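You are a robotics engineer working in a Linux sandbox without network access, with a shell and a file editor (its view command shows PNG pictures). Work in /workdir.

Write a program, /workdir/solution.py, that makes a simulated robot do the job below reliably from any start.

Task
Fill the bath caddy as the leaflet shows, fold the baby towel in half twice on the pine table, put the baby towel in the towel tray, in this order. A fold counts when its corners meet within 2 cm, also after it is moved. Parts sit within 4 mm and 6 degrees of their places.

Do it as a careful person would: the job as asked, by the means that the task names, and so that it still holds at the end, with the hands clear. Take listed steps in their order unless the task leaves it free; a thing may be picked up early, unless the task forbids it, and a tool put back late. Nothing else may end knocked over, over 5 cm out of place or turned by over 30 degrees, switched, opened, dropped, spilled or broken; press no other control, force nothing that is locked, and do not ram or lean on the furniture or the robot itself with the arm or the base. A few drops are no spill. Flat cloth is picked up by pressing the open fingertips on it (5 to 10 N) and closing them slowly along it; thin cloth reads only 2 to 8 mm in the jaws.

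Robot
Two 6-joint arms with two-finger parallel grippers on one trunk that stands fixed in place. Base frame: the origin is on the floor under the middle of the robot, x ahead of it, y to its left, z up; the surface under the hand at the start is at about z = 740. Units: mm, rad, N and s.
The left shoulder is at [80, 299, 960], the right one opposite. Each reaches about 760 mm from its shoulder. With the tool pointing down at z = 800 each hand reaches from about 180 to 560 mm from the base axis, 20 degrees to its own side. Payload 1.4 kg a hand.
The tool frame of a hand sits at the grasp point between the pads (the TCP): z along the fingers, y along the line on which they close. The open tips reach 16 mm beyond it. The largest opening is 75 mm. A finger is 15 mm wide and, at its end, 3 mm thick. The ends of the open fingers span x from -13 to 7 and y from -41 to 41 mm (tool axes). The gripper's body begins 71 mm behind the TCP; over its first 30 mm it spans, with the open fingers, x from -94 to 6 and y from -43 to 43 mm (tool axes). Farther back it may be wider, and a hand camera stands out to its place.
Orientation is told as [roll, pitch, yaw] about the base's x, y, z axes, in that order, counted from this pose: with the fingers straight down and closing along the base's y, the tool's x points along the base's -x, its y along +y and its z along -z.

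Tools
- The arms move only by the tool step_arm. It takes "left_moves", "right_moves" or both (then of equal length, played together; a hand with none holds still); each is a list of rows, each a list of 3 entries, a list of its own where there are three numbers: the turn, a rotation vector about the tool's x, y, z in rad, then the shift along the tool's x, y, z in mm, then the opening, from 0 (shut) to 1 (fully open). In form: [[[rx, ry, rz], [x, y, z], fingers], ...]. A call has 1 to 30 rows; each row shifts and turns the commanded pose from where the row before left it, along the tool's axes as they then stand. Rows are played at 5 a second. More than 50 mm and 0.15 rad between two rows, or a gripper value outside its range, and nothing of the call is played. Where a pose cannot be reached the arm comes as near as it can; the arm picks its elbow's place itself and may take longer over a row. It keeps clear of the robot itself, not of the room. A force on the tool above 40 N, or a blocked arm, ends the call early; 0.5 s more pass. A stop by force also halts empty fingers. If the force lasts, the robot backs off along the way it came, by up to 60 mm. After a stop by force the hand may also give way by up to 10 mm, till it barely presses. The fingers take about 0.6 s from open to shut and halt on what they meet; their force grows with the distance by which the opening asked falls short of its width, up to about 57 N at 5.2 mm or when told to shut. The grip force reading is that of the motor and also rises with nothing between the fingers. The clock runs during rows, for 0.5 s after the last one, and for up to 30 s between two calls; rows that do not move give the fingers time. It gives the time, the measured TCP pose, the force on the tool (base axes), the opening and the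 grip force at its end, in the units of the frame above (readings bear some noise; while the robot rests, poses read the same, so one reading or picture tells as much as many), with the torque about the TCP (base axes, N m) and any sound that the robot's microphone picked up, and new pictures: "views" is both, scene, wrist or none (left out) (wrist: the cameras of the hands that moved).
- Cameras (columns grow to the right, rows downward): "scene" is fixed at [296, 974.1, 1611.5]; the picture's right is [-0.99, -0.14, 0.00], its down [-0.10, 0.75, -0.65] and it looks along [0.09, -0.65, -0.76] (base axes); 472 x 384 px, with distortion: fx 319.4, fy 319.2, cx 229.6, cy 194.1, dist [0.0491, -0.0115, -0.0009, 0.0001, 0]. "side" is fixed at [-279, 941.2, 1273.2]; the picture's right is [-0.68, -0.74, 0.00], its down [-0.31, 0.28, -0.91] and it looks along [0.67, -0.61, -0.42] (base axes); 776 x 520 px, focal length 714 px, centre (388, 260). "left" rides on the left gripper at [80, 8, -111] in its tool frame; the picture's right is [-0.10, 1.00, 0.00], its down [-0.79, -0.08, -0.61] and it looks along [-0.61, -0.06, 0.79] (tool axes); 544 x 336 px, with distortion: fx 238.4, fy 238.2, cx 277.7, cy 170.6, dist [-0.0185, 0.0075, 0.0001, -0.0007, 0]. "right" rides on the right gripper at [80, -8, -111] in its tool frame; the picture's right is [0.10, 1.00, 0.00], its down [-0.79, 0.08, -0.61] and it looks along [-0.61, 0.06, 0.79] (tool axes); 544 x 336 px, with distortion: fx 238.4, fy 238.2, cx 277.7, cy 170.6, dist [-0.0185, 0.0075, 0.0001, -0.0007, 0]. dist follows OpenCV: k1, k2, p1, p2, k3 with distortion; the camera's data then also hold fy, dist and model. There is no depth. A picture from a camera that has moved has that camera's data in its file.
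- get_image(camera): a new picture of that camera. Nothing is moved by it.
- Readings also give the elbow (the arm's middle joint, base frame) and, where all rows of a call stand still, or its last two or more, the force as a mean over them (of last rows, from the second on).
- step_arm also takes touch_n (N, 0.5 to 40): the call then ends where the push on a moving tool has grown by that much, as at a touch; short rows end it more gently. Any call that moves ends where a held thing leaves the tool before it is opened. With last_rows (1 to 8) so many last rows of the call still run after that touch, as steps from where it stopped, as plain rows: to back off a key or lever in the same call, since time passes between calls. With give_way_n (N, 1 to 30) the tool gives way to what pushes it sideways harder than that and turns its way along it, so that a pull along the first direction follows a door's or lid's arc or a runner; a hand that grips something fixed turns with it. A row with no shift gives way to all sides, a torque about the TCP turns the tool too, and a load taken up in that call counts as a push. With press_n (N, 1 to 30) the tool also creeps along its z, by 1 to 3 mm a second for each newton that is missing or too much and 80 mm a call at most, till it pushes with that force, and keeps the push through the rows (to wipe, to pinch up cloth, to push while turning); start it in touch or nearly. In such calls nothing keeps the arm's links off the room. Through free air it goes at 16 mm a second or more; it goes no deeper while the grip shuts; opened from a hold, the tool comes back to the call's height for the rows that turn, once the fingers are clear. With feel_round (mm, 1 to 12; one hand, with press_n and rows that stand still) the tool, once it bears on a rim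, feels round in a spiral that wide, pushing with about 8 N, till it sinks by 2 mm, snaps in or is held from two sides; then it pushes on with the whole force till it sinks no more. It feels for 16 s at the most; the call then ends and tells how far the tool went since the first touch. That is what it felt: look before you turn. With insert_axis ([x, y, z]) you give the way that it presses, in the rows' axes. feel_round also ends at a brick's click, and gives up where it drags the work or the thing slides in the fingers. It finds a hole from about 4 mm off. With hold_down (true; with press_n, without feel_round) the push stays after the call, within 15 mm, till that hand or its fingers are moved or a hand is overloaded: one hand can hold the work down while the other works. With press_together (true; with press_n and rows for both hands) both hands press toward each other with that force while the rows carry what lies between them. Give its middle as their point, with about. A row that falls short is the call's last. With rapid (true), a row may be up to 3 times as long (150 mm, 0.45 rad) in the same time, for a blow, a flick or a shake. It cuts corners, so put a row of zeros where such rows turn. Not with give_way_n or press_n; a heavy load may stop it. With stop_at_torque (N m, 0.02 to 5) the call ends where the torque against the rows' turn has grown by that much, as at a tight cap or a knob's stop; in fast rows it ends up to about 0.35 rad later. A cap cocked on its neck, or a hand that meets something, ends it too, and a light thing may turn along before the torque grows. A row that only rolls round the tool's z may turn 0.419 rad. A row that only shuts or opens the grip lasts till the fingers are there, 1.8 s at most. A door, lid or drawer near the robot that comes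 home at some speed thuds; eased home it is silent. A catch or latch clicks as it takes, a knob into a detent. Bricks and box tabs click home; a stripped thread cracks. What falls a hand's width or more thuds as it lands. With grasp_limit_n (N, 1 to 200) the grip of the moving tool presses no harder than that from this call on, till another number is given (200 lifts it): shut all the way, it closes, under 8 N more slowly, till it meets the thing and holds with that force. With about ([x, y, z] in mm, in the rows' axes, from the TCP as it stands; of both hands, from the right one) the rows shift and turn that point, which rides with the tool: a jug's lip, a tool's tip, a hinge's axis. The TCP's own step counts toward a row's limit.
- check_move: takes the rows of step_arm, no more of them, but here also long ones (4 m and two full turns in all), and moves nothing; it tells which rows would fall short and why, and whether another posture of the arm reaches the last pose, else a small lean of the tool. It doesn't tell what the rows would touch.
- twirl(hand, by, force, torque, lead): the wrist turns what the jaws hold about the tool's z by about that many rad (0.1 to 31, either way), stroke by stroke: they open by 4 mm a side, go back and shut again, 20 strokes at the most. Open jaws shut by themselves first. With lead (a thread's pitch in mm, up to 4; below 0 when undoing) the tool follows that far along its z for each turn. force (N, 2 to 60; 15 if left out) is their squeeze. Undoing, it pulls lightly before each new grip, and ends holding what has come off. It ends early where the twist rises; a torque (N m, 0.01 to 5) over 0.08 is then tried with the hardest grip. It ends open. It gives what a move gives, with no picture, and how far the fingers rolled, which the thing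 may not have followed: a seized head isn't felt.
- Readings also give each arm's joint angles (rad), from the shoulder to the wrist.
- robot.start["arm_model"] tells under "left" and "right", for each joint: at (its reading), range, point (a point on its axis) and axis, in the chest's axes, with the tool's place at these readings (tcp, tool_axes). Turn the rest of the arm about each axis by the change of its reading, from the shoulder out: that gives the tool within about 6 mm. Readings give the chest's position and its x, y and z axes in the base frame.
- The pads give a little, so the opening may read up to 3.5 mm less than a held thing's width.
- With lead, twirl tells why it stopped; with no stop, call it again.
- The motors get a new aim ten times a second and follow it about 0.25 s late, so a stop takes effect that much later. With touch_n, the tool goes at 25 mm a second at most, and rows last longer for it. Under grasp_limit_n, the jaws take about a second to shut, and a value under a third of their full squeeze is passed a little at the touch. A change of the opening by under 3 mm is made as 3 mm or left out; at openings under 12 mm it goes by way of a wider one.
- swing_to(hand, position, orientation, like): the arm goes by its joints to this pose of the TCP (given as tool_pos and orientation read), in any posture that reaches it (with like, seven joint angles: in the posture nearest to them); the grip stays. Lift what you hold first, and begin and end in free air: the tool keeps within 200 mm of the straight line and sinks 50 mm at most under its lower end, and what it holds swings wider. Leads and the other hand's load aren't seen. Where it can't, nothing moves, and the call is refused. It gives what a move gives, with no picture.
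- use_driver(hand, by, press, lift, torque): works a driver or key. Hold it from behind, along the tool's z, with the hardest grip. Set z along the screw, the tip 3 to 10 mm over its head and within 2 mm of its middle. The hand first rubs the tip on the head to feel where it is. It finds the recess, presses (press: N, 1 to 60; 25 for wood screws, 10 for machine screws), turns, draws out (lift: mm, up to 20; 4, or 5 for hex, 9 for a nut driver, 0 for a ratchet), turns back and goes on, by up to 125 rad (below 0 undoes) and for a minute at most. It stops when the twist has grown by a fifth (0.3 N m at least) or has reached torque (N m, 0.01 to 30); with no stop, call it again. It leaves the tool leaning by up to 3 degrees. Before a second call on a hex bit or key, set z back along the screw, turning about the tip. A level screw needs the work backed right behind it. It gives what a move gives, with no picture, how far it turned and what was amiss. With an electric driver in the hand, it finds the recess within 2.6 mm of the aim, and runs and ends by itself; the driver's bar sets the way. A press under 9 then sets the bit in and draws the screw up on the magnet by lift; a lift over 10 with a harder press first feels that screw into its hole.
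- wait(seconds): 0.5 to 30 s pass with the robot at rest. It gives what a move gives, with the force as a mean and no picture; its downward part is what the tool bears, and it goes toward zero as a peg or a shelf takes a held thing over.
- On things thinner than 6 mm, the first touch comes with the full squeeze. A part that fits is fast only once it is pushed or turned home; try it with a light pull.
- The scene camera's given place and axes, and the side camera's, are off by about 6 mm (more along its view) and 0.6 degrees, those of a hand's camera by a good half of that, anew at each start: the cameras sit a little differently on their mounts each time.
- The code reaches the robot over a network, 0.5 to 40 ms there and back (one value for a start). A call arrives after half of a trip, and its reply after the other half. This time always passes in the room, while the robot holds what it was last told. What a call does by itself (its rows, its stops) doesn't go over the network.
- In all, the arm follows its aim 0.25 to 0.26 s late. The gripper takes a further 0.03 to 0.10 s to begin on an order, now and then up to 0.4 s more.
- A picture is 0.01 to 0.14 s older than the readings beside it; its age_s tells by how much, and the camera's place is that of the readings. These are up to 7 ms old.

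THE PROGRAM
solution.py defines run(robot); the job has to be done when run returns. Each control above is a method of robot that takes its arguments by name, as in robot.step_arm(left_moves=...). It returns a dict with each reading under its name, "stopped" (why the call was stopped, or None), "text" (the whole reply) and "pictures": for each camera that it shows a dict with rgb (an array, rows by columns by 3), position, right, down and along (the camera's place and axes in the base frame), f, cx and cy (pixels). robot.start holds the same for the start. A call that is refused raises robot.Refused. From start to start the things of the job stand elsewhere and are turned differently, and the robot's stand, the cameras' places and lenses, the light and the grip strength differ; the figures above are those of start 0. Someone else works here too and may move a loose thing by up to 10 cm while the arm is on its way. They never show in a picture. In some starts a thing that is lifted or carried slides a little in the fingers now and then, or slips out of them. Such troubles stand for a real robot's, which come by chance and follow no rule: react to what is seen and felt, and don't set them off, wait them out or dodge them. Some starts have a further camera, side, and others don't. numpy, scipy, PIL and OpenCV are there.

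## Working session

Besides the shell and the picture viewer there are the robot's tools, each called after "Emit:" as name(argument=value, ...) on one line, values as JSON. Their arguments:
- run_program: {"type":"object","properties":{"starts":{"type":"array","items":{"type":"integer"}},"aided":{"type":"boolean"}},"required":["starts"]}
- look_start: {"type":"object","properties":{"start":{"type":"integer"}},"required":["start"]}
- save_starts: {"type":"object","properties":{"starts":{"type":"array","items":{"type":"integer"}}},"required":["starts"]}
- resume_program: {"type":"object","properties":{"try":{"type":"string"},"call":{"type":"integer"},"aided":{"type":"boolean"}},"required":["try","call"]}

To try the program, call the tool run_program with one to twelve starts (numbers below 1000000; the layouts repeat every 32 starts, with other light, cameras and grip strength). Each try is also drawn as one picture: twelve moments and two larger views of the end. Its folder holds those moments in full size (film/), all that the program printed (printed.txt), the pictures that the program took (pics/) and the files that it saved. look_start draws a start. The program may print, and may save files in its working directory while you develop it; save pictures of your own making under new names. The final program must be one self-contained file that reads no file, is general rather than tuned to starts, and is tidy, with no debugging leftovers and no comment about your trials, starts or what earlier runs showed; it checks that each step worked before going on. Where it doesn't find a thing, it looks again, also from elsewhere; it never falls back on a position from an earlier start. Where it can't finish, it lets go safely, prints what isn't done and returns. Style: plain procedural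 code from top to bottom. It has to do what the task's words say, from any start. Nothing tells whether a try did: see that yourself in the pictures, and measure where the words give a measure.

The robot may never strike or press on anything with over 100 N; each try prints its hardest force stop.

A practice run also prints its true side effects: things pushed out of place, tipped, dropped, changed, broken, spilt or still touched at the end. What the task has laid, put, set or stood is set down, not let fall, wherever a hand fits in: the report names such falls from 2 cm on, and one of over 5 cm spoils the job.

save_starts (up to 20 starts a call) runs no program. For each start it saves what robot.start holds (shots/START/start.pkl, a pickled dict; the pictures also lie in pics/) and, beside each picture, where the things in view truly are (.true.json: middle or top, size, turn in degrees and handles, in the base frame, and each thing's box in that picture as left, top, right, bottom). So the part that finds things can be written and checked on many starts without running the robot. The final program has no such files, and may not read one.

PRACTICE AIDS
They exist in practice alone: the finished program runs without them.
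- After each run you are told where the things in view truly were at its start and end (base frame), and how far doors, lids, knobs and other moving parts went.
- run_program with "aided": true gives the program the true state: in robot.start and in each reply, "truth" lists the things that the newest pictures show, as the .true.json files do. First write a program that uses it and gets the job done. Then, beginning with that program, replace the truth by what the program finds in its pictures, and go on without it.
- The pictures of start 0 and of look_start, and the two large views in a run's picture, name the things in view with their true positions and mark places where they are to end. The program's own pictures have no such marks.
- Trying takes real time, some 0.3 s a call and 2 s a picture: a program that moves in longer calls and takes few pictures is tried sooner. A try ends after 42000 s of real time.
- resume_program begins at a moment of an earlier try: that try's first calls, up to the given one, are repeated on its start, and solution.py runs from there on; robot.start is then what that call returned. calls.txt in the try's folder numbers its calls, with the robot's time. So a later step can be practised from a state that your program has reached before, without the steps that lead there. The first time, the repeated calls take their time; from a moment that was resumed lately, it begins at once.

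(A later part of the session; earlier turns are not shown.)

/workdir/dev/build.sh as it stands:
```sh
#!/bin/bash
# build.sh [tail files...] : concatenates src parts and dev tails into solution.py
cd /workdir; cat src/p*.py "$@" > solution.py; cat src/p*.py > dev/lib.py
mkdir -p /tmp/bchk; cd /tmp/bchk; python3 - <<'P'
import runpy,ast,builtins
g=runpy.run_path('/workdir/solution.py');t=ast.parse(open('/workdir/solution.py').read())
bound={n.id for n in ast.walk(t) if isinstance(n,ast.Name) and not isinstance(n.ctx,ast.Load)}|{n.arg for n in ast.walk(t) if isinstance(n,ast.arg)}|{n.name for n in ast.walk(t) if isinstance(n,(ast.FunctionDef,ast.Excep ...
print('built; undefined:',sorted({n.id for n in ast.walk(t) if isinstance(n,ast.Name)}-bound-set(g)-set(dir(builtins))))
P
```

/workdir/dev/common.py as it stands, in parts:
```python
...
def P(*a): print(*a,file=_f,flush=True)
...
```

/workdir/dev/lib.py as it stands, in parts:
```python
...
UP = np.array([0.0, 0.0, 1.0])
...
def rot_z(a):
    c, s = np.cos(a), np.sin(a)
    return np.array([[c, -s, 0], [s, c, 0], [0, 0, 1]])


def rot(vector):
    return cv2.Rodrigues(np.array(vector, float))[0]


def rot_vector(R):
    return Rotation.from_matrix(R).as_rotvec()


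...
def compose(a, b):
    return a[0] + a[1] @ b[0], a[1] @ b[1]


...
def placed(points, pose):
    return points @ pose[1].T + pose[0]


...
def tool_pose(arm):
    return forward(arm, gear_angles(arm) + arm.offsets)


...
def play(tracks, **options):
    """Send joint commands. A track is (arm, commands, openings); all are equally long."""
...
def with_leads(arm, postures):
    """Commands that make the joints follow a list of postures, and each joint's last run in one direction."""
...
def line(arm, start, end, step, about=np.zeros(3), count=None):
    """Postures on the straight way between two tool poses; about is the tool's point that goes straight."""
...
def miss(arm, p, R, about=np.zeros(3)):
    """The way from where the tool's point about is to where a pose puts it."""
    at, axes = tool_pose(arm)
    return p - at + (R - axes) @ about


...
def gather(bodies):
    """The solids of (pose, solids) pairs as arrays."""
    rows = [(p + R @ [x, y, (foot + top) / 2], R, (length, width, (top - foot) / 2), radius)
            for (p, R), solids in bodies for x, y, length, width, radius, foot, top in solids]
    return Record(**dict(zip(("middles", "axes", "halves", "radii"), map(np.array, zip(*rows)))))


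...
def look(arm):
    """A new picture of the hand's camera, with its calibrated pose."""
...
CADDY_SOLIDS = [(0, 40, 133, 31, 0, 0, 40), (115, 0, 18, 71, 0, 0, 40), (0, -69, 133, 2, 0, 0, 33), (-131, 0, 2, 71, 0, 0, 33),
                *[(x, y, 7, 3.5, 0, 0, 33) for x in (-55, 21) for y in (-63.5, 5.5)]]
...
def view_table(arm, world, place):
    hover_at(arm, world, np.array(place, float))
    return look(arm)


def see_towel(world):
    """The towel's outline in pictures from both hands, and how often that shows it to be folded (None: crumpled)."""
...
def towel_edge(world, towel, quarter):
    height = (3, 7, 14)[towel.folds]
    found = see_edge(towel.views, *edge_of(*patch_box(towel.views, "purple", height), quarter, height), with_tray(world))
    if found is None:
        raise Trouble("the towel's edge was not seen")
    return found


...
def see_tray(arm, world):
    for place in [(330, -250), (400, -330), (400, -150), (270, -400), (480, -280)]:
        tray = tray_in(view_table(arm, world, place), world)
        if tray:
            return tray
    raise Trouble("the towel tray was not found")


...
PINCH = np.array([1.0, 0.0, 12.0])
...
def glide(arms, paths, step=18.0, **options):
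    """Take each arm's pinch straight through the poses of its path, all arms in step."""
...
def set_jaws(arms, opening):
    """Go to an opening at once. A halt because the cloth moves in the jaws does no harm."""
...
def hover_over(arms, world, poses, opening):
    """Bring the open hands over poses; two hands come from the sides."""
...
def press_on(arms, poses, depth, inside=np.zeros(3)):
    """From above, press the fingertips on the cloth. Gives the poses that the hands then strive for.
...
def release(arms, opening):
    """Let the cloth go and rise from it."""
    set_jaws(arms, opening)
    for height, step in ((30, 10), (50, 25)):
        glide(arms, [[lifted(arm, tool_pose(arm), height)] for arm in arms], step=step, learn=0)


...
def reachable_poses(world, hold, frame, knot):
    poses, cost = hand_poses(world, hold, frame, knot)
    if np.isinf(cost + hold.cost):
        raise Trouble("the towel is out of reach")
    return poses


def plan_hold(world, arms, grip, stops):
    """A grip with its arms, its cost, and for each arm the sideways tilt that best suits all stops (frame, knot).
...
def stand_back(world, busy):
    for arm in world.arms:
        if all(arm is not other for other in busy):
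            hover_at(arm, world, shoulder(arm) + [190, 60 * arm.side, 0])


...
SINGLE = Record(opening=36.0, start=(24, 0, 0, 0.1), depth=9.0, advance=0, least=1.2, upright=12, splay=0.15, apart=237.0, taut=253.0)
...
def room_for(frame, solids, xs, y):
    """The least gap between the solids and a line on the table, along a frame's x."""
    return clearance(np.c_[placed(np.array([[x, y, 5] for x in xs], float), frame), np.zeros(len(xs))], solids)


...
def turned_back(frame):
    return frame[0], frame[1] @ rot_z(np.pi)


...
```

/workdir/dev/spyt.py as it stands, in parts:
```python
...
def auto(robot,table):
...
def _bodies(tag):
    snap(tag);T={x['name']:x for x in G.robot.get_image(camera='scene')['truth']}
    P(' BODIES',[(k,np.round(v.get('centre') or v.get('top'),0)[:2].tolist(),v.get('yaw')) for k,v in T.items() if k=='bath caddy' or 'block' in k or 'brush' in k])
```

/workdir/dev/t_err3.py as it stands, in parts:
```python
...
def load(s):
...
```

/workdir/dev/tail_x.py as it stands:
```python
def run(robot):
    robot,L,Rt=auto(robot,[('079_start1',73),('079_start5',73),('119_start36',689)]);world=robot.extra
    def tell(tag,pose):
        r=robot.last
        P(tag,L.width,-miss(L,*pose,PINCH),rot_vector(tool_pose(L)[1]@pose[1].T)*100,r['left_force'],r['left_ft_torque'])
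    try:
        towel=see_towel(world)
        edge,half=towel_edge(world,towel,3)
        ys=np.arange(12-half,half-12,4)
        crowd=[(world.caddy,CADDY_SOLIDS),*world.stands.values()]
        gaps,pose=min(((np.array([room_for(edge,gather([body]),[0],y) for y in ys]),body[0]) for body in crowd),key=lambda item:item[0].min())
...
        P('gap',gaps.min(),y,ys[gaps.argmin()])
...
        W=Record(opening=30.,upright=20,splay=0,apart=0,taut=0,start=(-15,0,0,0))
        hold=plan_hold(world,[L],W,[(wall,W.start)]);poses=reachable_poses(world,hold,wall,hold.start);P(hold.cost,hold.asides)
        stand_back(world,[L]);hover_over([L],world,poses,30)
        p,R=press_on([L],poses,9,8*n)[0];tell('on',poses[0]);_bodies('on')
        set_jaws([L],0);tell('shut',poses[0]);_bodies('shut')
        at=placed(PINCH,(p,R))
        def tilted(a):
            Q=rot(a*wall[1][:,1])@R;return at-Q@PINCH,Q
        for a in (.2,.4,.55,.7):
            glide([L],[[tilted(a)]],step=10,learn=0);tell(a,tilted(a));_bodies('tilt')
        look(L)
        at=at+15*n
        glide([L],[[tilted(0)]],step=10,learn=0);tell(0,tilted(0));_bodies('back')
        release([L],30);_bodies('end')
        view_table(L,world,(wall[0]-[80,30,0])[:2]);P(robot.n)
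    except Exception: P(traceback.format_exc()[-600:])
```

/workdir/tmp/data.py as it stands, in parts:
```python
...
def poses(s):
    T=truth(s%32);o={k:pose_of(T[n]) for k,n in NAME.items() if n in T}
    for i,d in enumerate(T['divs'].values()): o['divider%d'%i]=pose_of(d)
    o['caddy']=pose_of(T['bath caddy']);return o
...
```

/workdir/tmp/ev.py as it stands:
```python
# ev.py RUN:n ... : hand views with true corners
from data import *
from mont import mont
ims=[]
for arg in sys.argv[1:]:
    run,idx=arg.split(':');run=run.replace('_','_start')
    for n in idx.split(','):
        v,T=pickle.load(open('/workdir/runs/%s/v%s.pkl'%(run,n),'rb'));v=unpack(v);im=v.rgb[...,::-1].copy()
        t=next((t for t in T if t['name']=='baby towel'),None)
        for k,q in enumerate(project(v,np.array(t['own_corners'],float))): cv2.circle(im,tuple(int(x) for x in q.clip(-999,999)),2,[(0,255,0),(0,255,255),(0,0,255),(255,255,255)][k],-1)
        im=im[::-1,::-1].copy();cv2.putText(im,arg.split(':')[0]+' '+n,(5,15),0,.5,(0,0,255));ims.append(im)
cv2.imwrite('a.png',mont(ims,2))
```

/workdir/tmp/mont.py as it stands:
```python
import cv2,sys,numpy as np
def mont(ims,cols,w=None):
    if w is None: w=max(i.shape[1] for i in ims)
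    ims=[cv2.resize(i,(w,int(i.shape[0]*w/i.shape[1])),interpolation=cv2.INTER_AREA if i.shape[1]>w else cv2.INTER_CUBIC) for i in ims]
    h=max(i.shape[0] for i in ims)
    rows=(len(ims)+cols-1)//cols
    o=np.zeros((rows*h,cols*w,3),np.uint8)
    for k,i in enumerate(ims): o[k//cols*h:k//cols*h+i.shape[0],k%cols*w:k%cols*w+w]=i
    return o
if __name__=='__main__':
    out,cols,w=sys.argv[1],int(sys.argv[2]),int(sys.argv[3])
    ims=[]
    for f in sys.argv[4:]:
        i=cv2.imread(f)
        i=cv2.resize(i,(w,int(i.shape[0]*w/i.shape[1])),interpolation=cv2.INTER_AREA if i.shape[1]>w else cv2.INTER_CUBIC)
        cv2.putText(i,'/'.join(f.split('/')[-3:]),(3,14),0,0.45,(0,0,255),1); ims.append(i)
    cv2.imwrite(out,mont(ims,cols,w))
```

Emit:
resume_program(try="079_start5", call=73, aided=true)

```text
start 5: the program ran to its end; ended at 164 s after 37 calls; force stops 0; side effects: bp caddy is still touched; bp towel is still touched; picture: runs/121_start5/film.png
truly, at the start (base frame, mm): bath caddy middle [469.0, 328.0, 760.0], turned -89.0 degrees; bath foam bottle middle [634.0, 426.0, 802.0], turned -35.0 degrees; shampoo bottle middle [381.0, 678.0, 799.0], turned -38.0 degrees; body milk bottle middle [454.0, 510.0, 794.0], turned 0.0 degrees; massage oil bottle middle [525.0, 513.0, 789.0], turned 46.0 degrees; caddy divider middle [292.0, 632.0, 769.0], turned -107.0 degrees; caddy divider middle [277.0, 582.0, 769.0], turned -107.0 degrees; baby soap middle [284.0, 479.0, 752.0], turned -9.0 degrees; cream jar middle [466.0, 585.0, 763.0], turned -153.0 degrees; little duck middle [333.0, 367.0, 764.0], turned 167.0 degrees; baby hairbrush middle [235.0, 258.0, 805.0], turned -96.0 degrees; bath thermometer middle [297.0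, 254.0, 797.0], turned -96.0 degrees; baby towel middle [458.0, 71.0, 745.0], its own corners [[289.0, 198.0, 743.0], [292.0, -60.0, 743.0], [628.0, -32.0, 743.0], [623.0, 194.0, 743.0]], 95% lying open; pine table top [595.0, 200.0, 740.0], turned -90.0 degrees; towel tray top [469.0, -257.0, 744.0], turned -80.0 degrees; brush block middle [266.0, 258.0, 756.0], turned -96.0 degrees
truly, at the end (base frame, mm): bath caddy middle [469.0, 328.0, 760.0], turned -89.0 degrees; bath foam bottle middle [634.0, 426.0, 802.0], turned -35.0 degrees; shampoo bottle middle [381.0, 678.0, 799.0], turned -38.0 degrees; body milk bottle middle [454.0, 510.0, 794.0], turned 0.0 degrees; massage oil bottle middle [525.0, 513.0, 789.0], turned 46.0 degrees; caddy divider middle [292.0, 632.0, 769.0], turned -107.0 degrees; caddy divider middle [277.0, 582.0, 769.0], turned -107.0 degrees; baby soap middle [284.0, 479.0, 752.0], turned -9.0 degrees; cream jar middle [466.0, 585.0, 763.0], turned -153.0 degrees; little duck middle [333.0, 367.0, 764.0], turned 167.0 degrees; baby hairbrush middle [235.0, 258.0, 805.0], turned -96.0 degrees; bath thermometer middle [297.0, 254.0, 797.0], turned -96.0 degrees; baby towel middle [457.0, 72.0, 745.0], its own corners [[290.0, 200.0, 743.0], [292.0, -60.0, 743.0], [628.0, -33.0, 743.0], [619.0, 196.0, 743.0]], 94% lying open; pine table top [595.0, 200.0, 740.0], turned -90.0 degrees; towel tray top [469.0, -257.0, 744.0], turned -80.0 degrees; brush block middle [266.0, 258.0, 756.0], turned -96.0 degrees
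```

```bash
cd /workdir && cut -c1-120 runs/121_start5/log.txt | sed "s/, ('baby hair.*//"
```

```text
resumed 0.2 ('079_start5', 73)
 BOX 90 [464.2  72.9] 1.4 [357.9 258.4] 0
 EDGE 90 [457.1 194. ] yaw -1.6 half 167.1 moved [15.6 -2.3] true [(0, 1, -168), (3, -5, 166)]
gap -0.6430119890018737 -34.481706868447354 -51.05361024166396
[422.6 195.  743. ]
8.874685183736383e-30 [np.float64(6.661338147750939e-16)]
TUCK 8.000000000000002
on 29.6 [ 0.9 -2.1  4.5] [-1.  -1.3 -0.1] [-0.8, -0.6, 12.2] [0.12, 0.04, 0.08]
SNAP on 97 [289 199 743 292 -60 743 628 -32 743 623 194 743] 770.0 0.95
 BODIES [('bath caddy', [469.0, 328.0], -89.0)
shut 0.8 [1.6 5.  4.4] [ 2.3 -1.8 -1.1] [-2.1, 1.8, 11.8] [0.09, 0.01, 0.01]
SNAP shut 100 [289 199 743 292 -60 743 628 -33 743 623 194 743] 770.0 0.95
 BODIES [('bath caddy', [469.0, 328.0], -89.0)
0.2 0.4 [ 5.5  3.9 13.3] [ 0.2 -0.1  2.2] [4.9, 1.2, 11.1] [0.14, 0.13, 0.05]
SNAP tilt 103 [289 199 743 292 -60 743 628 -33 743 623 194 743] 770.0 0.95
 BODIES [('bath caddy', [469.0, 328.0], -89.0)
0.4 0.4 [ 5.5 -1.2 14. ] [-1.1 -1.1  1.8] [1.6, 1.2, 10.0] [0.32, 0.16, 0.05]
SNAP tilt 106 [289 199 743 292 -60 743 628 -33 743 621 195 743] 770.0 0.95
 BODIES [('bath caddy', [469.0, 328.0], -89.0)
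REGAIN 108 left stopped in row 5 (left hand): the held thing left the tool; the commanded pose is now the measured one [
REGAIN 109 right stopped in row 5 (left hand): the held thing left the tool; the commanded pose is now the measured one 
, line 1866, in glide
    reply = follow(*zip(arms, postures), **options)
  File "solution.py", line 2366, in follow
    r=_follow(*tracks,**k);arm,ps=tracks[0]
  File "solution.py", line 284, in follow
    reply = play([(arm, commands + [commands[-1] + end * np.sign(run) for end in ends], [arm.grip] * (len(commands) + le
                  for arm, commands, run in plans], **options)
  File "solution.py", line 262, in play
    raise Trouble(str(reply["stopped"]))
<run_path>.Trouble: stopped in row 5 (left hand): the held thing left the tool; the commanded pose is now the measured o
```

```bash
cd /workdir && python3 - <<'E'
s=open('dev/tail_x.py').read()
s=s.replace("opening=30.,","opening=48.,").replace("start=(-15,0,0,0)","start=(-7,0,0,.3)").replace("poses,30)","poses,48)").replace("poses,9,8*n","poses,12,8*n")
s=s.replace("set_jaws([L],0);tell","""cm=with_leads(L,line(L,(p,R),(p-16*n-7*UP,R),1,count=10))[0];gr=[w/75*(w>12) for w in np.linspace(48,6,11)[1:]];p=p-16*n-7*UP
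        try: play([(L,cm+cm[-1:]*2,gr+[0,0])],grasp_limit_n=200)
        except Trouble as t: P(t);set_jaws([L],0)
        tell""")
open('dev/tail_x.py','w').write(s)
E
dev/build.sh dev/common.py dev/spy.py dev/spyt.py dev/tail_x.py; cat > tmp/ul.sh <<'E'
cd /workdir; d=$(ls -d runs/$1* | tail -1); tail -n +4 $d/log.txt | sed "s/, ('baby hair[^)]*)//; s/\.0\b//g" | cut -c1-130 | grep -v '^  File\|^    '
E
```

```text
built; undefined: ['RESUME']
```

Emit:
resume_program(try="079_start5", call=73, aided=true)

```text
start 5: the program ran to its end; ended at 178 s after 54 calls; force stops 0; side effects: none; picture: runs/122_start5/film.png
truly, at the start (base frame, mm): bath caddy middle [469.0, 328.0, 760.0], turned -89.0 degrees; bath foam bottle middle [634.0, 426.0, 802.0], turned -35.0 degrees; shampoo bottle middle [381.0, 678.0, 799.0], turned -38.0 degrees; body milk bottle middle [454.0, 510.0, 794.0], turned 0.0 degrees; massage oil bottle middle [525.0, 513.0, 789.0], turned 46.0 degrees; caddy divider middle [292.0, 632.0, 769.0], turned -107.0 degrees; caddy divider middle [277.0, 582.0, 769.0], turned -107.0 degrees; baby soap middle [284.0, 479.0, 752.0], turned -9.0 degrees; cream jar middle [466.0, 585.0, 763.0], turned -153.0 degrees; little duck middle [333.0, 367.0, 764.0], turned 167.0 degrees; baby hairbrush middle [235.0, 258.0, 805.0], turned -96.0 degrees; bath thermometer middle [297.0, 254.0, 797.0], turned -96.0 degrees; baby towel middle [458.0, 71.0, 745.0], its own corners [[289.0, 198.0, 743.0], [292.0, -60.0, 743.0], [628.0, -32.0, 743.0], [623.0, 194.0, 743.0]], 95% lying open; pine table top [595.0, 200.0, 740.0], turned -90.0 degrees; towel tray top [469.0, -257.0, 744.0], turned -80.0 degrees; brush block middle [266.0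, 258.0, 756.0], turned -96.0 degrees
truly, at the end (base frame, mm): bath caddy middle [469.0, 328.0, 760.0], turned -89.0 degrees; bath foam bottle middle [634.0, 426.0, 802.0], turned -35.0 degrees; shampoo bottle middle [381.0, 678.0, 799.0], turned -38.0 degrees; body milk bottle middle [454.0, 510.0, 794.0], turned 0.0 degrees; massage oil bottle middle [525.0, 513.0, 789.0], turned 46.0 degrees; caddy divider middle [292.0, 632.0, 769.0], turned -107.0 degrees; caddy divider middle [277.0, 582.0, 769.0], turned -107.0 degrees; baby soap middle [284.0, 479.0, 752.0], turned -9.0 degrees; cream jar middle [466.0, 585.0, 763.0], turned -153.0 degrees; little duck middle [333.0, 367.0, 764.0], turned 167.0 degrees; baby hairbrush middle [235.0, 258.0, 805.0], turned -96.0 degrees; bath thermometer middle [297.0, 254.0, 797.0], turned -96.0 degrees; baby towel middle [456.0, 85.0, 744.0], its own corners [[301.0, 219.0, 743.0], [294.0, -40.0, 743.0], [620.0, -39.0, 743.0], [616.0, 205.0, 743.0]], 89% lying open; pine table top [595.0, 200.0, 740.0], turned -90.0 degrees; towel tray top [469.0, -257.0, 744.0], turned -80.0 degrees; brush block middle [266.0, 258.0, 756.0], turned -96.0 degrees
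```

```bash
bash /workdir/tmp/ul.sh 122
```

```text
gap -0.709840795408013 -34.63785926531447 -51.047446991679834
[422.5 195.  743. ]
8.874685183736383e-30 [np.float64(6.661338147750939e-16)]
TUCK 8
on 47.9 [-0.7  0.4  3. ] [-0.3 -0.  -0.3] [6.3, -3.9, 10.5] [-0.26, 0.04, 0.11]
SNAP on 97 [289 198 743 292 -60 743 628 -32 743 623 194 743] 770 0.95
 BODIES [('bath caddy', [469, 328], -89), ('brush block', [266, 258], -96)]
shut 5.3 [-0.9 15.5 -0.6] [ 2.6 -1.5 -1.9] [8, -5.6, 6] [0.16, 0.07, 0.05]
SNAP shut 100 [295 220 743 295 -40 743 620 -37 743 618 202 743] 762 0.9
 BODIES [('bath caddy', [469, 328], -89), ('brush block', [266, 258], -96)]
0.2 5.3 [ 1.7 -2.1 18.9] [ 1.3 -0.6 -1.3] [8.4, -4.3, 6] [0.19, 0.14, 0.1]
SNAP tilt 103 [295 220 743 295 -40 743 620 -37 743 618 204 743] 763 0.9
 BODIES [('bath caddy', [469, 328], -89), ('brush block', [266, 258], -96)]
0.4 4.9 [ 1.6 -1.7 19.2] [-0.2  0.2  0.1] [3.1, -0.9, 13.3] [0.33, 0.09, 0.07]
SNAP tilt 106 [295 220 743 295 -40 743 620 -37 743 617 204 743] 763 0.9
 BODIES [('bath caddy', [469, 328], -89), ('brush block', [266, 258], -96)]
0.55 4.6 [ 1.3 -5.4 21.6] [1.2 0.7 0.1] [6.2, -3.5, 16.2] [1.52, -0.03, -0.25]
SNAP tilt 109 [296 220 743 294 -40 743 620 -37 743 617 204 743] 764 0.9
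 BODIES [('bath caddy', [469, 328], -89), ('brush block', [266, 258], -96)]
0.7 3.8 [  1.9 -12.6  21.7] [-1.8  0.2 -0.1] [0.5, -3.2, 11.2] [0.51, 0.09, 0]
SNAP tilt 112 [301 219 743 294 -40 743 620 -39 743 617 204 743] 763 0.89
 BODIES [('bath caddy', [469, 328], -89), ('brush block', [266, 258], -96)]
0 3.8 [ 2.6 -5.9 17. ] [-2.8  0.1 -0.8] [-8.4, 4.1, 8.7] [-0.31, -0.12, -0.05]
SNAP back 117 [304 219 743 294 -40 743 620 -39 743 616 205 743] 761 0.88
 BODIES [('bath caddy', [469, 328], -89), ('brush block', [266, 258], -96)]
 pre 118
SNAP end 122 [301 219 743 294 -40 743 620 -39 743 616 205 743] 760 0.89
 BODIES [('bath caddy', [469, 328], -89), ('brush block', [266, 258], -96)]
127
```

```bash
cd /workdir/tmp && ls ../runs/122_start5/v*.pkl; python3 ev.py 122_5:115,127 && python3 -c "
import cv2;a=cv2.imread('a.png');print(a.shape);b=a[:,544:];cv2.imwrite('a.png',cv2.resize(b,None,fx=2,fy=2,interpolation=cv2.INTER_CUBIC))"
```

```text
../runs/122_start5/v115.pkl
../runs/122_start5/v127.pkl
../runs/122_start5/v78.pkl
../runs/122_start5/v82.pkl
../runs/122_start5/v86.pkl
../runs/122_start5/v90.pkl
(336, 1088, 3)
```

View /workdir/tmp/a.png

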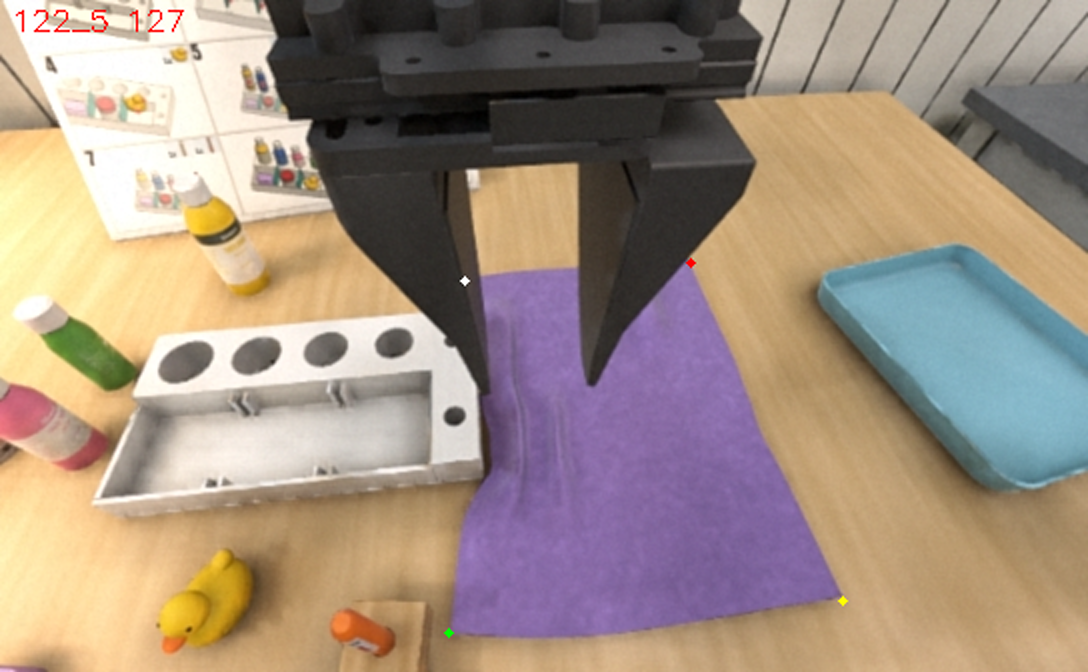

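```bash
cd /workdir && cp dev/tail_x.py dev/tail_pry.py && python3 - <<'E'
s=open('dev/tail_x.py').read()
s=s.replace("        view_table(L,world,(wall[0]-[80,30,0])[:2]);P(robot.n)\n","""        draw(world,wall,n)
""")
s="""
def draw(world,wall,n):
    L,Rt=world.arms
    frame=(wall[0]+n*225,wall[1]@rot_z(0));ends=[(frame,(0,0,0,0)),((frame[0]+n*40,frame[1]),(0,0,0,0))]
    flat = Record(**{**vars(SINGLE), "apart": 0.0, "splay": 0.0})
    hold=plan_hold(world,[Rt],flat,ends)
    start, end = (reachable_poses(world, hold, *stop) for stop in ends)
    stand_back(world, hold.arms)
    hover_over(hold.arms, world, start, hold.opening)
    press_on(hold.arms, start, 9)
    glide(hold.arms, [[(end[0][0] - 9 * UP, end[0][1])]], step=8, learn=0)
    release(hold.arms, hold.opening);_bodies('drawn')
    stand_back(world,[L])
    view_table(L,world,(wall[0]-[60,30,0])[:2]);P(L.robot.n)
"""+s
s=s.replace("('119_start36',689)]","('119_start36',689),('122_start5',122)]").replace("        towel=see_towel(world)\n","""        if robot.n in(122,123,124): return draw(world,(np.array([422,195,743.]),rot_z(np.pi/2)),np.array([0,-1.,0]))
        towel=see_towel(world)
""")
open('dev/tail_x.py','w').write(s)
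E
dev/build.sh dev/common.py dev/spy.py dev/spyt.py dev/tail_x.py
```

```text
built; undefined: ['RESUME']
```

Emit:
resume_program(try="122_start5", call=122, aided=true)

```text
start 5: the program ran to its end; ended at 206 s after 19 calls; force stops 0; side effects: none; picture: runs/123_start5/film.png
truly, at the start (base frame, mm): bath caddy middle [469.0, 328.0, 760.0], turned -89.0 degrees; bath foam bottle middle [634.0, 426.0, 802.0], turned -35.0 degrees; shampoo bottle middle [381.0, 678.0, 799.0], turned -38.0 degrees; body milk bottle middle [454.0, 510.0, 794.0], turned 0.0 degrees; massage oil bottle middle [525.0, 513.0, 789.0], turned 46.0 degrees; caddy divider middle [292.0, 632.0, 769.0], turned -107.0 degrees; caddy divider middle [277.0, 582.0, 769.0], turned -107.0 degrees; baby soap middle [284.0, 479.0, 752.0], turned -9.0 degrees; cream jar middle [466.0, 585.0, 763.0], turned -153.0 degrees; little duck middle [333.0, 367.0, 764.0], turned 167.0 degrees; baby hairbrush middle [235.0, 258.0, 805.0], turned -96.0 degrees; bath thermometer middle [297.0, 254.0, 797.0], turned -96.0 degrees; baby towel middle [458.0, 71.0, 745.0], its own corners [[289.0, 198.0, 743.0], [292.0, -60.0, 743.0], [628.0, -32.0, 743.0], [623.0, 194.0, 743.0]], 95% lying open; pine table top [595.0, 200.0, 740.0], turned -90.0 degrees; towel tray top [469.0, -257.0, 744.0], turned -80.0 degrees; brush block middle [266.0, 258.0, 756.0], turned -96.0 degrees
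truly, at the end (base frame, mm): bath caddy middle [469.0, 328.0, 760.0], turned -89.0 degrees; bath foam bottle middle [634.0, 426.0, 802.0], turned -35.0 degrees; shampoo bottle middle [381.0, 678.0, 799.0], turned -38.0 degrees; body milk bottle middle [454.0, 510.0, 794.0], turned 0.0 degrees; massage oil bottle middle [525.0, 513.0, 789.0], turned 46.0 degrees; caddy divider middle [292.0, 632.0, 769.0], turned -107.0 degrees; caddy divider middle [277.0, 582.0, 769.0], turned -107.0 degrees; baby soap middle [284.0, 479.0, 752.0], turned -9.0 degrees; cream jar middle [466.0, 585.0, 763.0], turned -153.0 degrees; little duck middle [333.0, 367.0, 764.0], turned 167.0 degrees; baby hairbrush middle [235.0, 258.0, 805.0], turned -96.0 degrees; bath thermometer middle [297.0, 254.0, 797.0], turned -96.0 degrees; baby towel middle [457.0, 71.0, 744.0], its own corners [[292.0, 199.0, 743.0], [295.0, -60.0, 743.0], [628.0, -52.0, 743.0], [616.0, 204.0, 743.0]], 97% lying open; pine table top [595.0, 200.0, 740.0], turned -90.0 degrees; towel tray top [469.0, -257.0, 744.0], turned -80.0 degrees; brush block middle [266.0, 258.0, 756.0], turned -96.0 degrees
```

```bash
cut -c1-150 /workdir/runs/123*/log.txt
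```

```text
resumed 0.3 ('122_start5', 122)
 pre 130
SNAP drawn 134 [292 199 743 295 -60 743 628 -52 743 616 204 743] 756.0 0.97
 BODIES [('bath caddy', [469.0, 328.0], -89.0), ('baby hairbrush', [235.0, 258.0], -96.0)]
141
```

```bash
cd /workdir && sed -i 's/wall\[0\]+n\*225/wall[0]+n*200/; s/frame\[0\]+n\*40/frame[0]+n*85/' dev/tail_x.py && dev/build.sh dev/common.py dev/spy.py dev/spyt.py dev/tail_x.py
```

```text
built; undefined: ['RESUME']
```

Emit:
resume_program(try="122_start5", call=122, aided=true)

```text
start 5: the program ran to its end; ended at 207 s after 19 calls; force stops 0; side effects: none; picture: runs/124_start5/film.png
truly, at the start (base frame, mm): bath caddy middle [469.0, 328.0, 760.0], turned -89.0 degrees; bath foam bottle middle [634.0, 426.0, 802.0], turned -35.0 degrees; shampoo bottle middle [381.0, 678.0, 799.0], turned -38.0 degrees; body milk bottle middle [454.0, 510.0, 794.0], turned 0.0 degrees; massage oil bottle middle [525.0, 513.0, 789.0], turned 46.0 degrees; caddy divider middle [292.0, 632.0, 769.0], turned -107.0 degrees; caddy divider middle [277.0, 582.0, 769.0], turned -107.0 degrees; baby soap middle [284.0, 479.0, 752.0], turned -9.0 degrees; cream jar middle [466.0, 585.0, 763.0], turned -153.0 degrees; little duck middle [333.0, 367.0, 764.0], turned 167.0 degrees; baby hairbrush middle [235.0, 258.0, 805.0], turned -96.0 degrees; bath thermometer middle [297.0, 254.0, 797.0], turned -96.0 degrees; baby towel middle [458.0, 71.0, 745.0], its own corners [[289.0, 198.0, 743.0], [292.0, -60.0, 743.0], [628.0, -32.0, 743.0], [623.0, 194.0, 743.0]], 95% lying open; pine table top [595.0, 200.0, 740.0], turned -90.0 degrees; towel tray top [469.0, -257.0, 744.0], turned -80.0 degrees; brush block middle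 [266.0, 258.0, 756.0], turned -96.0 degrees
truly, at the end (base frame, mm): bath caddy middle [469.0, 328.0, 760.0], turned -89.0 degrees; bath foam bottle middle [634.0, 426.0, 802.0], turned -35.0 degrees; shampoo bottle middle [381.0, 678.0, 799.0], turned -38.0 degrees; body milk bottle middle [454.0, 510.0, 794.0], turned 0.0 degrees; massage oil bottle middle [525.0, 513.0, 789.0], turned 46.0 degrees; caddy divider middle [292.0, 632.0, 769.0], turned -107.0 degrees; caddy divider middle [277.0, 582.0, 769.0], turned -107.0 degrees; baby soap middle [284.0, 479.0, 752.0], turned -9.0 degrees; cream jar middle [466.0, 585.0, 763.0], turned -153.0 degrees; little duck middle [333.0, 367.0, 764.0], turned 167.0 degrees; baby hairbrush middle [235.0, 258.0, 805.0], turned -96.0 degrees; bath thermometer middle [297.0, 254.0, 797.0], turned -96.0 degrees; baby towel middle [456.0, 34.0, 743.0], its own corners [[287.0, 152.0, 743.0], [298.0, -106.0, 743.0], [634.0, -78.0, 743.0], [608.0, 178.0, 743.0]], 100% lying open; pine table top [595.0, 200.0, 740.0], turned -90.0 degrees; towel tray top [469.0, -257.0, 744.0], turned -80.0 degrees; brush block middle [266.0, 258.0, 756.0], turned -96.0 degrees
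```

```bash
cut -c1-150 /workdir/runs/124*/log.txt; cd /workdir/tmp; python3 ev.py 123_5:141 124_5:141
```

```text
resumed 0.3 ('122_start5', 122)
 pre 130
SNAP drawn 134 [ 287  152  743  298 -106  743  634  -78  743  608  178  743] 748.0 1.0
 BODIES [('bath caddy', [469.0, 328.0], -89.0), ('baby hairbrush', [235.0, 258.0], -96.0)]
141
```

View /workdir/tmp/a.png

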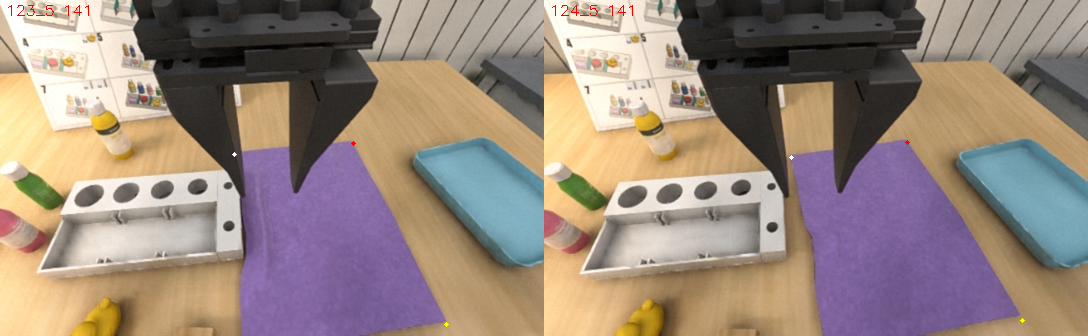

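Emit:
resume_program(try="079_start1", call=73, aided=true)

```text
start 1: the program ran to its end; ended at 200 s after 68 calls; force stops 0; side effects: none; picture: runs/125_start1/film.png
truly, at the start (base frame, mm): bath caddy middle [515.0, 324.0, 760.0], turned -81.0 degrees; bath foam bottle middle [493.0, 675.0, 802.0], turned 38.0 degrees; shampoo bottle middle [398.0, 644.0, 799.0], turned 143.0 degrees; body milk bottle middle [370.0, 428.0, 794.0], turned -31.0 degrees; massage oil bottle middle [635.0, 515.0, 789.0], turned -174.0 degrees; caddy divider middle [264.0, 499.0, 769.0], turned -57.0 degrees; caddy divider middle [292.0, 456.0, 769.0], turned -57.0 degrees; baby soap middle [316.0, 587.0, 752.0], turned 131.0 degrees; cream jar middle [560.0, 583.0, 763.0], turned -170.0 degrees; little duck middle [320.0, 318.0, 764.0], turned 78.0 degrees; baby hairbrush middle [310.0, 212.0, 805.0], turned -81.0 degrees; bath thermometer middle [371.0, 225.0, 797.0], turned -81.0 degrees; baby towel middle [442.0, 63.0, 745.0], its own corners [[269.0, 186.0, 743.0], [280.0, -73.0, 743.0], [615.0, -36.0, 743.0], [604.0, 191.0, 743.0]], 96% lying open; pine table top [595.0, 200.0, 740.0], turned -90.0 degrees; towel tray top [474.0, -237.0, 744.0], turned -87.0 degrees; slotted block middle [278.0, 478.0, 750.0], turned -57.0 degrees
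truly, at the end (base frame, mm): bath caddy middle [515.0, 324.0, 760.0], turned -81.0 degrees; bath foam bottle middle [493.0, 675.0, 802.0], turned 38.0 degrees; shampoo bottle middle [398.0, 644.0, 799.0], turned 143.0 degrees; body milk bottle middle [370.0, 428.0, 794.0], turned -31.0 degrees; massage oil bottle middle [635.0, 515.0, 789.0], turned -174.0 degrees; caddy divider middle [264.0, 499.0, 769.0], turned -57.0 degrees; caddy divider middle [292.0, 456.0, 769.0], turned -57.0 degrees; baby soap middle [316.0, 587.0, 752.0], turned 131.0 degrees; cream jar middle [560.0, 583.0, 763.0], turned -170.0 degrees; little duck middle [320.0, 318.0, 764.0], turned 78.0 degrees; baby hairbrush middle [310.0, 212.0, 805.0], turned -81.0 degrees; bath thermometer middle [371.0, 224.0, 797.0], turned -81.0 degrees; baby towel middle [447.0, 57.0, 743.0], its own corners [[280.0, 181.0, 743.0], [284.0, -78.0, 743.0], [620.0, -64.0, 743.0], [602.0, 194.0, 743.0]], 99% lying open; pine table top [595.0, 200.0, 740.0], turned -90.0 degrees; towel tray top [474.0, -237.0, 744.0], turned -87.0 degrees; brush block middle [340.0, 220.0, 756.0], turned -81.0 degrees
```

Emit:
resume_program(try="119_start36", call=689, aided=true)

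```text
start 36: the program ran to its end; ended at 1150 s after 17 calls; force stops 0; side effects: none; picture: runs/126_start36/film.png
truly, at the start (base frame, mm): bath caddy middle [539.0, 335.0, 760.0], turned -95.0 degrees; bath foam bottle middle [460.0, 696.0, 802.0], turned -129.0 degrees; shampoo bottle middle [263.0, 418.0, 799.0], turned -34.0 degrees; body milk bottle middle [398.0, 594.0, 794.0], turned -154.0 degrees; massage oil bottle middle [353.0, 758.0, 789.0], turned 15.0 degrees; caddy divider middle [390.0, 489.0, 769.0], turned -122.0 degrees; caddy divider middle [362.0, 444.0, 769.0], turned -122.0 degrees; baby soap middle [248.0, 296.0, 752.0], turned -93.0 degrees; cream jar middle [630.0, 552.0, 763.0], turned -100.0 degrees; little duck middle [358.0, 310.0, 764.0], turned -79.0 degrees; baby hairbrush middle [251.0, 207.0, 805.0], turned -80.0 degrees; bath thermometer middle [311.0, 221.0, 797.0], turned -80.0 degrees; baby towel middle [388.0, 58.0, 745.0], its own corners [[225.0, 191.0, 748.0], [216.0, -66.0, 743.0], [552.0, -55.0, 743.0], [561.0, 172.0, 743.0]], 95% lying open; pine table top [595.0, 200.0, 740.0], turned -90.0 degrees; towel tray top [491.0, -267.0, 744.0], turned -57.0 degrees; brush block middle [281.0, 215.0, 756.0], turned -80.0 degrees
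truly, at the end (base frame, mm): bath caddy middle [539.0, 335.0, 760.0], turned -95.0 degrees; bath foam bottle middle [588.0, 432.0, 808.0], turned -158.0 degrees; shampoo bottle middle [584.0, 377.0, 805.0], turned -58.0 degrees; body milk bottle middle [578.0, 321.0, 800.0], turned -137.0 degrees; massage oil bottle middle [574.0, 265.0, 795.0], turned -52.0 degrees; caddy divider middle [514.0, 392.0, 769.0], turned -95.0 degrees; caddy divider middle [507.0, 317.0, 769.0], turned -95.0 degrees; baby soap middle [519.0, 431.0, 758.0], turned 85.0 degrees; cream jar middle [513.0, 355.0, 769.0], turned -55.0 degrees; little duck middle [505.0, 278.0, 770.0], turned -92.0 degrees; baby hairbrush middle [494.0, 219.0, 806.0], turned -95.0 degrees; bath thermometer middle [563.0, 216.0, 798.0], turned -50.0 degrees; baby towel middle [388.0, 58.0, 745.0], its own corners [[234.0, 189.0, 747.0], [216.0, -66.0, 743.0], [552.0, -55.0, 743.0], [561.0, 172.0, 743.0]], 95% lying open; pine table top [595.0, 200.0, 740.0], turned -90.0 degrees; towel tray top [491.0, -267.0, 744.0], turned -57.0 degrees; brush block middle [289.0, 214.0, 756.0], turned -79.0 degrees
```

```bash
cd /workdir; bash tmp/ul.sh 125 | sed "s/, ('brush.*//"; bash tmp/ul.sh 126 | sed "s/('bath caddy[^)]*)//"
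```

```text
gap -3.135527411530738 41.37944382333141 36.80306769910365
[477.3 184.  743. ]
0.25219676986526707 [np.float64(-0.09999999999999942)]
TUCK 8
on 47.9 [-1.  -0.8  4.1] [-0.1 -0.4 -0.1] [6.2, -3.7, 12] [-0.33, 0.07, 0.03]
SNAP on 97 [269 186 743 280 -73 743 615 -36 743 604 191 743] 770 0.96
 BODIES [('bath caddy', [515, 324], -81)
shut 0 [ 1.4  3.4 -3.3] [-3.  -2.3 -0.9] [10.8, -8.4, 3.7] [0.08, 0.02, 0.1]
SNAP shut 100 [270 186 743 290 -67 743 614 -38 743 602 200 743] 759 0.94
 BODIES [('bath caddy', [515, 324], -81)
0.2 0 [  5.3 -12.8  15.6] [-3.  -2.6 -1. ] [8.3, -6.5, 2.2] [0.14, 0.07, 0.08]
SNAP tilt 103 [270 186 743 290 -67 743 614 -38 743 602 200 743] 759 0.94
 BODIES [('bath caddy', [515, 324], -81)
0.4 0 [  5.  -12.5  15.6] [-4.3 -2.5 -0.2] [8.6, -4.2, 3.5] [0.14, 0.09, 0.08]
SNAP tilt 106 [270 186 743 290 -67 743 614 -38 743 602 200 743] 759 0.94
 BODIES [('bath caddy', [515, 324], -81)
0.55 0 [  5.1 -12.   15.5] [-5.2 -0.7  0.5] [3.7, -1.8, 8.1] [0.07, 0.08, 0.08]
SNAP tilt 109 [270 186 743 290 -67 743 614 -38 743 602 200 743] 759 0.94
 BODIES [('bath caddy', [515, 324], -81)
0.7 0 [  6.4 -17.9  17.6] [-7.4 -1.6  0.3] [5.3, -2.1, 9.2] [0.35, 0.2, 0.09]
SNAP tilt 112 [270 186 743 290 -67 743 614 -39 743 602 200 743] 760 0.95
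 BODIES [('bath caddy', [515, 324], -81)
0 0 [ 5.8 -7.5 16. ] [-2.1 -2.7 -0.9] [-11.6, 5.4, 6] [-0.13, -0.04, -0.11]
SNAP back 117 [270 186 743 290 -67 743 614 -39 743 602 200 743] 760 0.95
 BODIES [('bath caddy', [515, 324], -81)
 pre 118
SNAP end 122 [274 188 743 290 -67 743 614 -40 743 602 200 743] 762 0.94
 BODIES [('bath caddy', [515, 324], -81)
 pre 130
SNAP drawn 134 [280 181 743 284 -78 743 620 -64 743 602 194 743] 755 0.99
 BODIES [('bath caddy', [515, 324], -81)]
141
TypeError: cannot unpack non-iterable NoneType object
```

```bash
cd /workdir; cut -c1-200 runs/126*/log.txt | head -3; cd tmp; cat sw.py | head -20; ls ../runs/125_start1/pics | tr '\n' ' '
```

```text
resumed 1.3 ('119_start36', 689)
 BOX 706 [392.  58.] 0.0 [356. 256.] 0
^
# sw.py size x,y,z RUN:stage:i,i ... : fixed-camera pictures of a stage's SNAPs round a point
import sys,json,glob,cv2,numpy as np
from mont import mont
size=float(sys.argv[1]);pt=np.array(sys.argv[2].split(','),float);ims=[]
for a in sys.argv[3:]:
    run,st,idx=a.split(':');d='/workdir/runs/'+run.replace('_','_start');stage=None;S=[]
    for l in open(d+'/log.txt'):
        if l.startswith('STAGE'): stage=l.split()[1]
        if l.startswith('SNAP') and '[' in l and stage==st: S.append(int(l.split()[2]))
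    calls=[l for l in open(d+'/calls.txt') if 'get_image' in l];ns=[int(l.split()[0].strip(':')) for l in calls]
    fs=sorted(glob.glob(d+'/pics/*.png'),key=lambda f:int(f.split('/')[-1].split('_')[0]));M=dict(zip(ns[::-1],fs[::-1]))
    for i in idx.split(','):
        n=S[int(i)];f=M[n];j=json.load(open(f[:-4]+'.json'));im=cv2.imread(f)
        v=pt-j['position'];z=v@j['along'];m=(j['cx']+j['f']*(v@j['right'])/z,j['cy']+j['f']*(v@j['down'])/z);w=int(size*j['f']/z)
        o=cv2.resize(cv2.getRectSubPix(im,(w,w*3//4),m),(320,240),interpolation=cv2.INTER_CUBIC);cv2.putText(o,run+' %d'%n,(4,14),0,.5,(0,0,255));ims.append(o)
cv2.imwrite('a.png',mont(ims,len(idx.split(',')) if len(idx.split(','))>2 else 4))
090_right.json 090_right.png 091_side.json 091_side.png 095_left.json 095_left.png 100_right.json 100_right.png 105_left.json 105_left.png 109_right.json 109_right.png 118_side.json 118_side.png 119_scene.json 119_scene.png 121_side.json 121_side.png 122_scene.json 122_scene.png 124_side.json 124_side.png 125_scene.json 125_scene.png 127_side.json 127_side.png 128_scene.json 128_scene.png 130_side.json 130_side.png 131_scene.json 131_scene.png 133_side.json 133_side.png 134_scene.json 134_scene.png 136_left.json 136_left.png 138_side.json 138_side.png 139_scene.json 139_scene.png 143_side.json 143_side.png 144_scene.json 144_scene.png 157_side.json 157_side.png 158_scene.json 158_scene.png 165_left.json 165_left.png 
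```

```bash
cd /workdir; tail -12 runs/126*/log.txt | cut -c1-200; cd tmp; cat > zs.py <<'E'
# zs.py size x,y,z RUN:glob,glob : zoomed fixed-camera pictures
import sys,json,glob,cv2,numpy as np
from mont import mont
size=float(sys.argv[1]);pt=np.array(sys.argv[2].split(','),float);ims=[]
for a in sys.argv[3:]:
    run,idx=a.split(':');d='/workdir/runs/'+run.replace('_','_start')
    for i in idx.split(','):
      for f in sorted(glob.glob(d+'/pics/%s*.png'%i)):
        j=json.load(open(f[:-4]+'.json'));im=cv2.imread(f)
        v=pt-j['position'];z=v@j['along'];m=(j['cx']+j['f']*(v@j['right'])/z,j['cy']+j['f']*(v@j['down'])/z);w=int(size*j['f']/z)
        o=cv2.resize(cv2.getRectSubPix(im,(w,w*3//4),m),(320,240),interpolation=cv2.INTER_CUBIC);cv2.putText(o,f.split('/')[-1][:-4],(4,14),0,.5,(0,0,255));ims.append(o)
cv2.imwrite('a.png',mont(ims,4))
E
python3 zs.py 300 477,160,755 125_1:091,118,121,143,157,105,136,165
```

```text
 BOX 706 [392.  58.] 0.0 [356. 256.] 0
^
  File "solution.py", line 1792, in towel_edge
    found = see_edge(towel.views, *edge_of(*patch_box(towel.views, "purple", height), quarter, height), with_tray(world))
                                                                                                        ~~~~~~~~~^^^^^^^
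  File "solution.py", line 1707, in with_tray
    return gather(bodies(world) + [(world.tray, [TRAY_SOLID])])
  File "solution.py", line 390, in gather
    for (p, R), solids in bodies for x, y, length, width, radius, foot, top in solids]
        ^^^^^^
TypeError: cannot unpack non-iterable NoneType object
```

View /workdir/tmp/a.png

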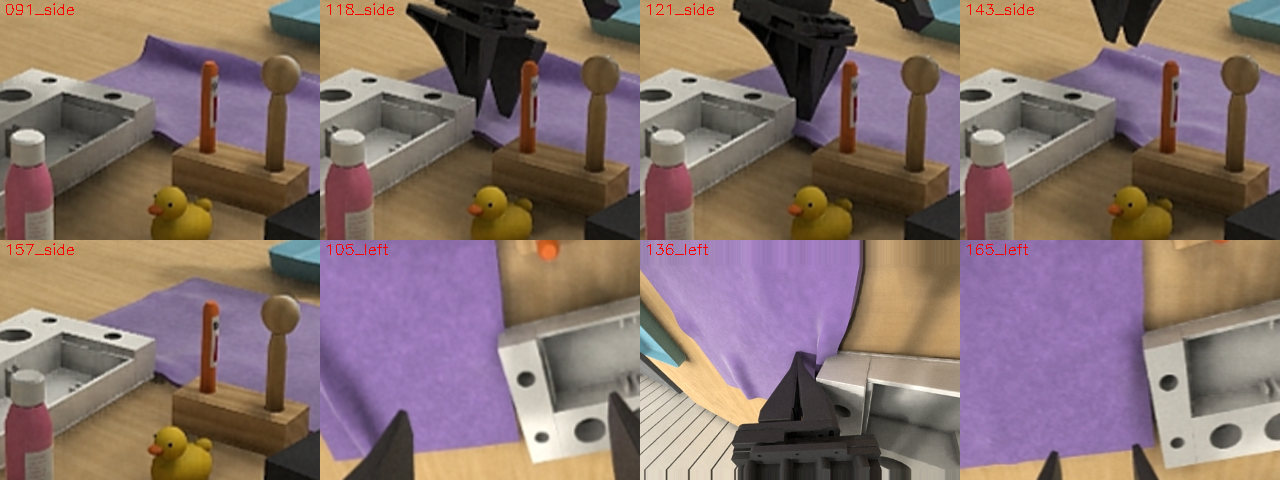

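```bash
cd /workdir && cat > dev/tail_x.py <<'E'

def shut_slowly(arm, pose, way, opening, rows):
    commands = with_leads(arm, line(arm, pose, (pose[0] + way, pose[1]), 1, count=rows))[0]
    grips = [width / 75 * (width > 12) for width in np.linspace(opening, 0, rows+1)[1:]]
    try:
        play([(arm, commands + commands[-1:], grips + [0])], grasp_limit_n=200)
    except Trouble as trouble:
        P(trouble);set_jaws([arm], 0)
def draw(world,wall,n):
    L,Rt=world.arms
    frame=(wall[0]+n*200,wall[1]);ends=[(frame,(0,0,0,0)),((frame[0]+n*75,frame[1]),(0,0,0,0))]
    flat = Record(**{**vars(SINGLE), "apart": 0.0, "splay": 0.0})
    hold=plan_hold(world,[Rt],flat,ends)
    start, end = (reachable_poses(world, hold, *stop) for stop in ends)
    view_table(L,world,(wall[0]-[60,-40,0])[:2]);P(L.robot.n)
    hover_over(hold.arms, world, start, hold.opening)
    press_on(hold.arms, start, 9)
    glide(hold.arms, [[(end[0][0] - 9 * UP, end[0][1])]], step=8, learn=0)
    release(hold.arms, hold.opening);_bodies('drawn')
    stand_back(world,[L]);look(L);P(L.robot.n)
def run(robot):
    robot,L,Rt=auto(robot,[('079_start1',73),('079_start5',73),('119_start36',689)]);world=robot.extra
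    def tell(tag,pose):
        r=robot.last
        P(tag,L.width,-miss(L,*pose,PINCH),rot_vector(tool_pose(L)[1]@pose[1].T)*100,r['left_force'],r['left_ft_torque'])
    try:
        if world.tray is None: see_tray(Rt,world)
        towel=see_towel(world)
        edge,half=towel_edge(world,towel,3)
        ys=np.arange(22-half,half-22,4)
        crowd=[(world.caddy,CADDY_SOLIDS),*world.stands.values()]
        gaps,pose=min(((np.array([room_for(edge,gather([body]),[0],y) for y in ys]),body[0]) for body in crowd),key=lambda item:item[0].min())
        y=np.average(ys,weights=np.exp(-gaps/1.))
        P('gap',gaps.min(),y,ys[gaps.argmin()])
        wall=turned_back(compose(edge,(np.array([-np.interp(y,ys,gaps),y,0]),np.eye(3))));n=-wall[1][:,0];P(wall[0])
        knots=[(-14,0,1,-a) for a in (.2,.4,.55,.7)]
        for opening in (46,58,70):
            W=Record(opening=opening,upright=20,splay=0,apart=0,taut=0,start=(-12,0,0,.08))
            hold=plan_hold(world,[L],W,[(wall,k) for k in [W.start]+knots]);poses=reachable_poses(world,hold,wall,hold.start);P(hold.cost,hold.asides)
            stand_back(world,[L]);hover_over([L],world,poses,opening)
            p,R=press_on([L],poses,12,8*n)[0];tell('on',poses[0])
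            shut_slowly(L,(p,R),-n*opening*.35-3*UP,opening,12);tell('shut',poses[0]);_bodies('shut')
            if L.width>1.5: break
            release([L],0)
        at=placed(PINCH,tool_pose(L))-14*UP
        def tilted(a):
            Q=rot((a+.08)*wall[1][:,1])@R;return at-Q@PINCH,Q
        for a in (.2,.4,.55,.7,.85):
            try: glide([L],[[tilted(a)]],step=10,learn=0)
            except Trouble as t: P(t);break
            tell(a,tilted(a));_bodies('tilt')
        at=at+10*n+10*UP
        glide([L],[[tilted(0)]],step=10,learn=0);tell(0,tilted(0))
        release([L],30);_bodies('end')
        draw(world,wall,n)
    except Exception: P(traceback.format_exc()[-600:])
E
dev/build.sh dev/common.py dev/spy.py dev/spyt.py dev/tail_x.py
```

```text
built; undefined: ['RESUME']
```

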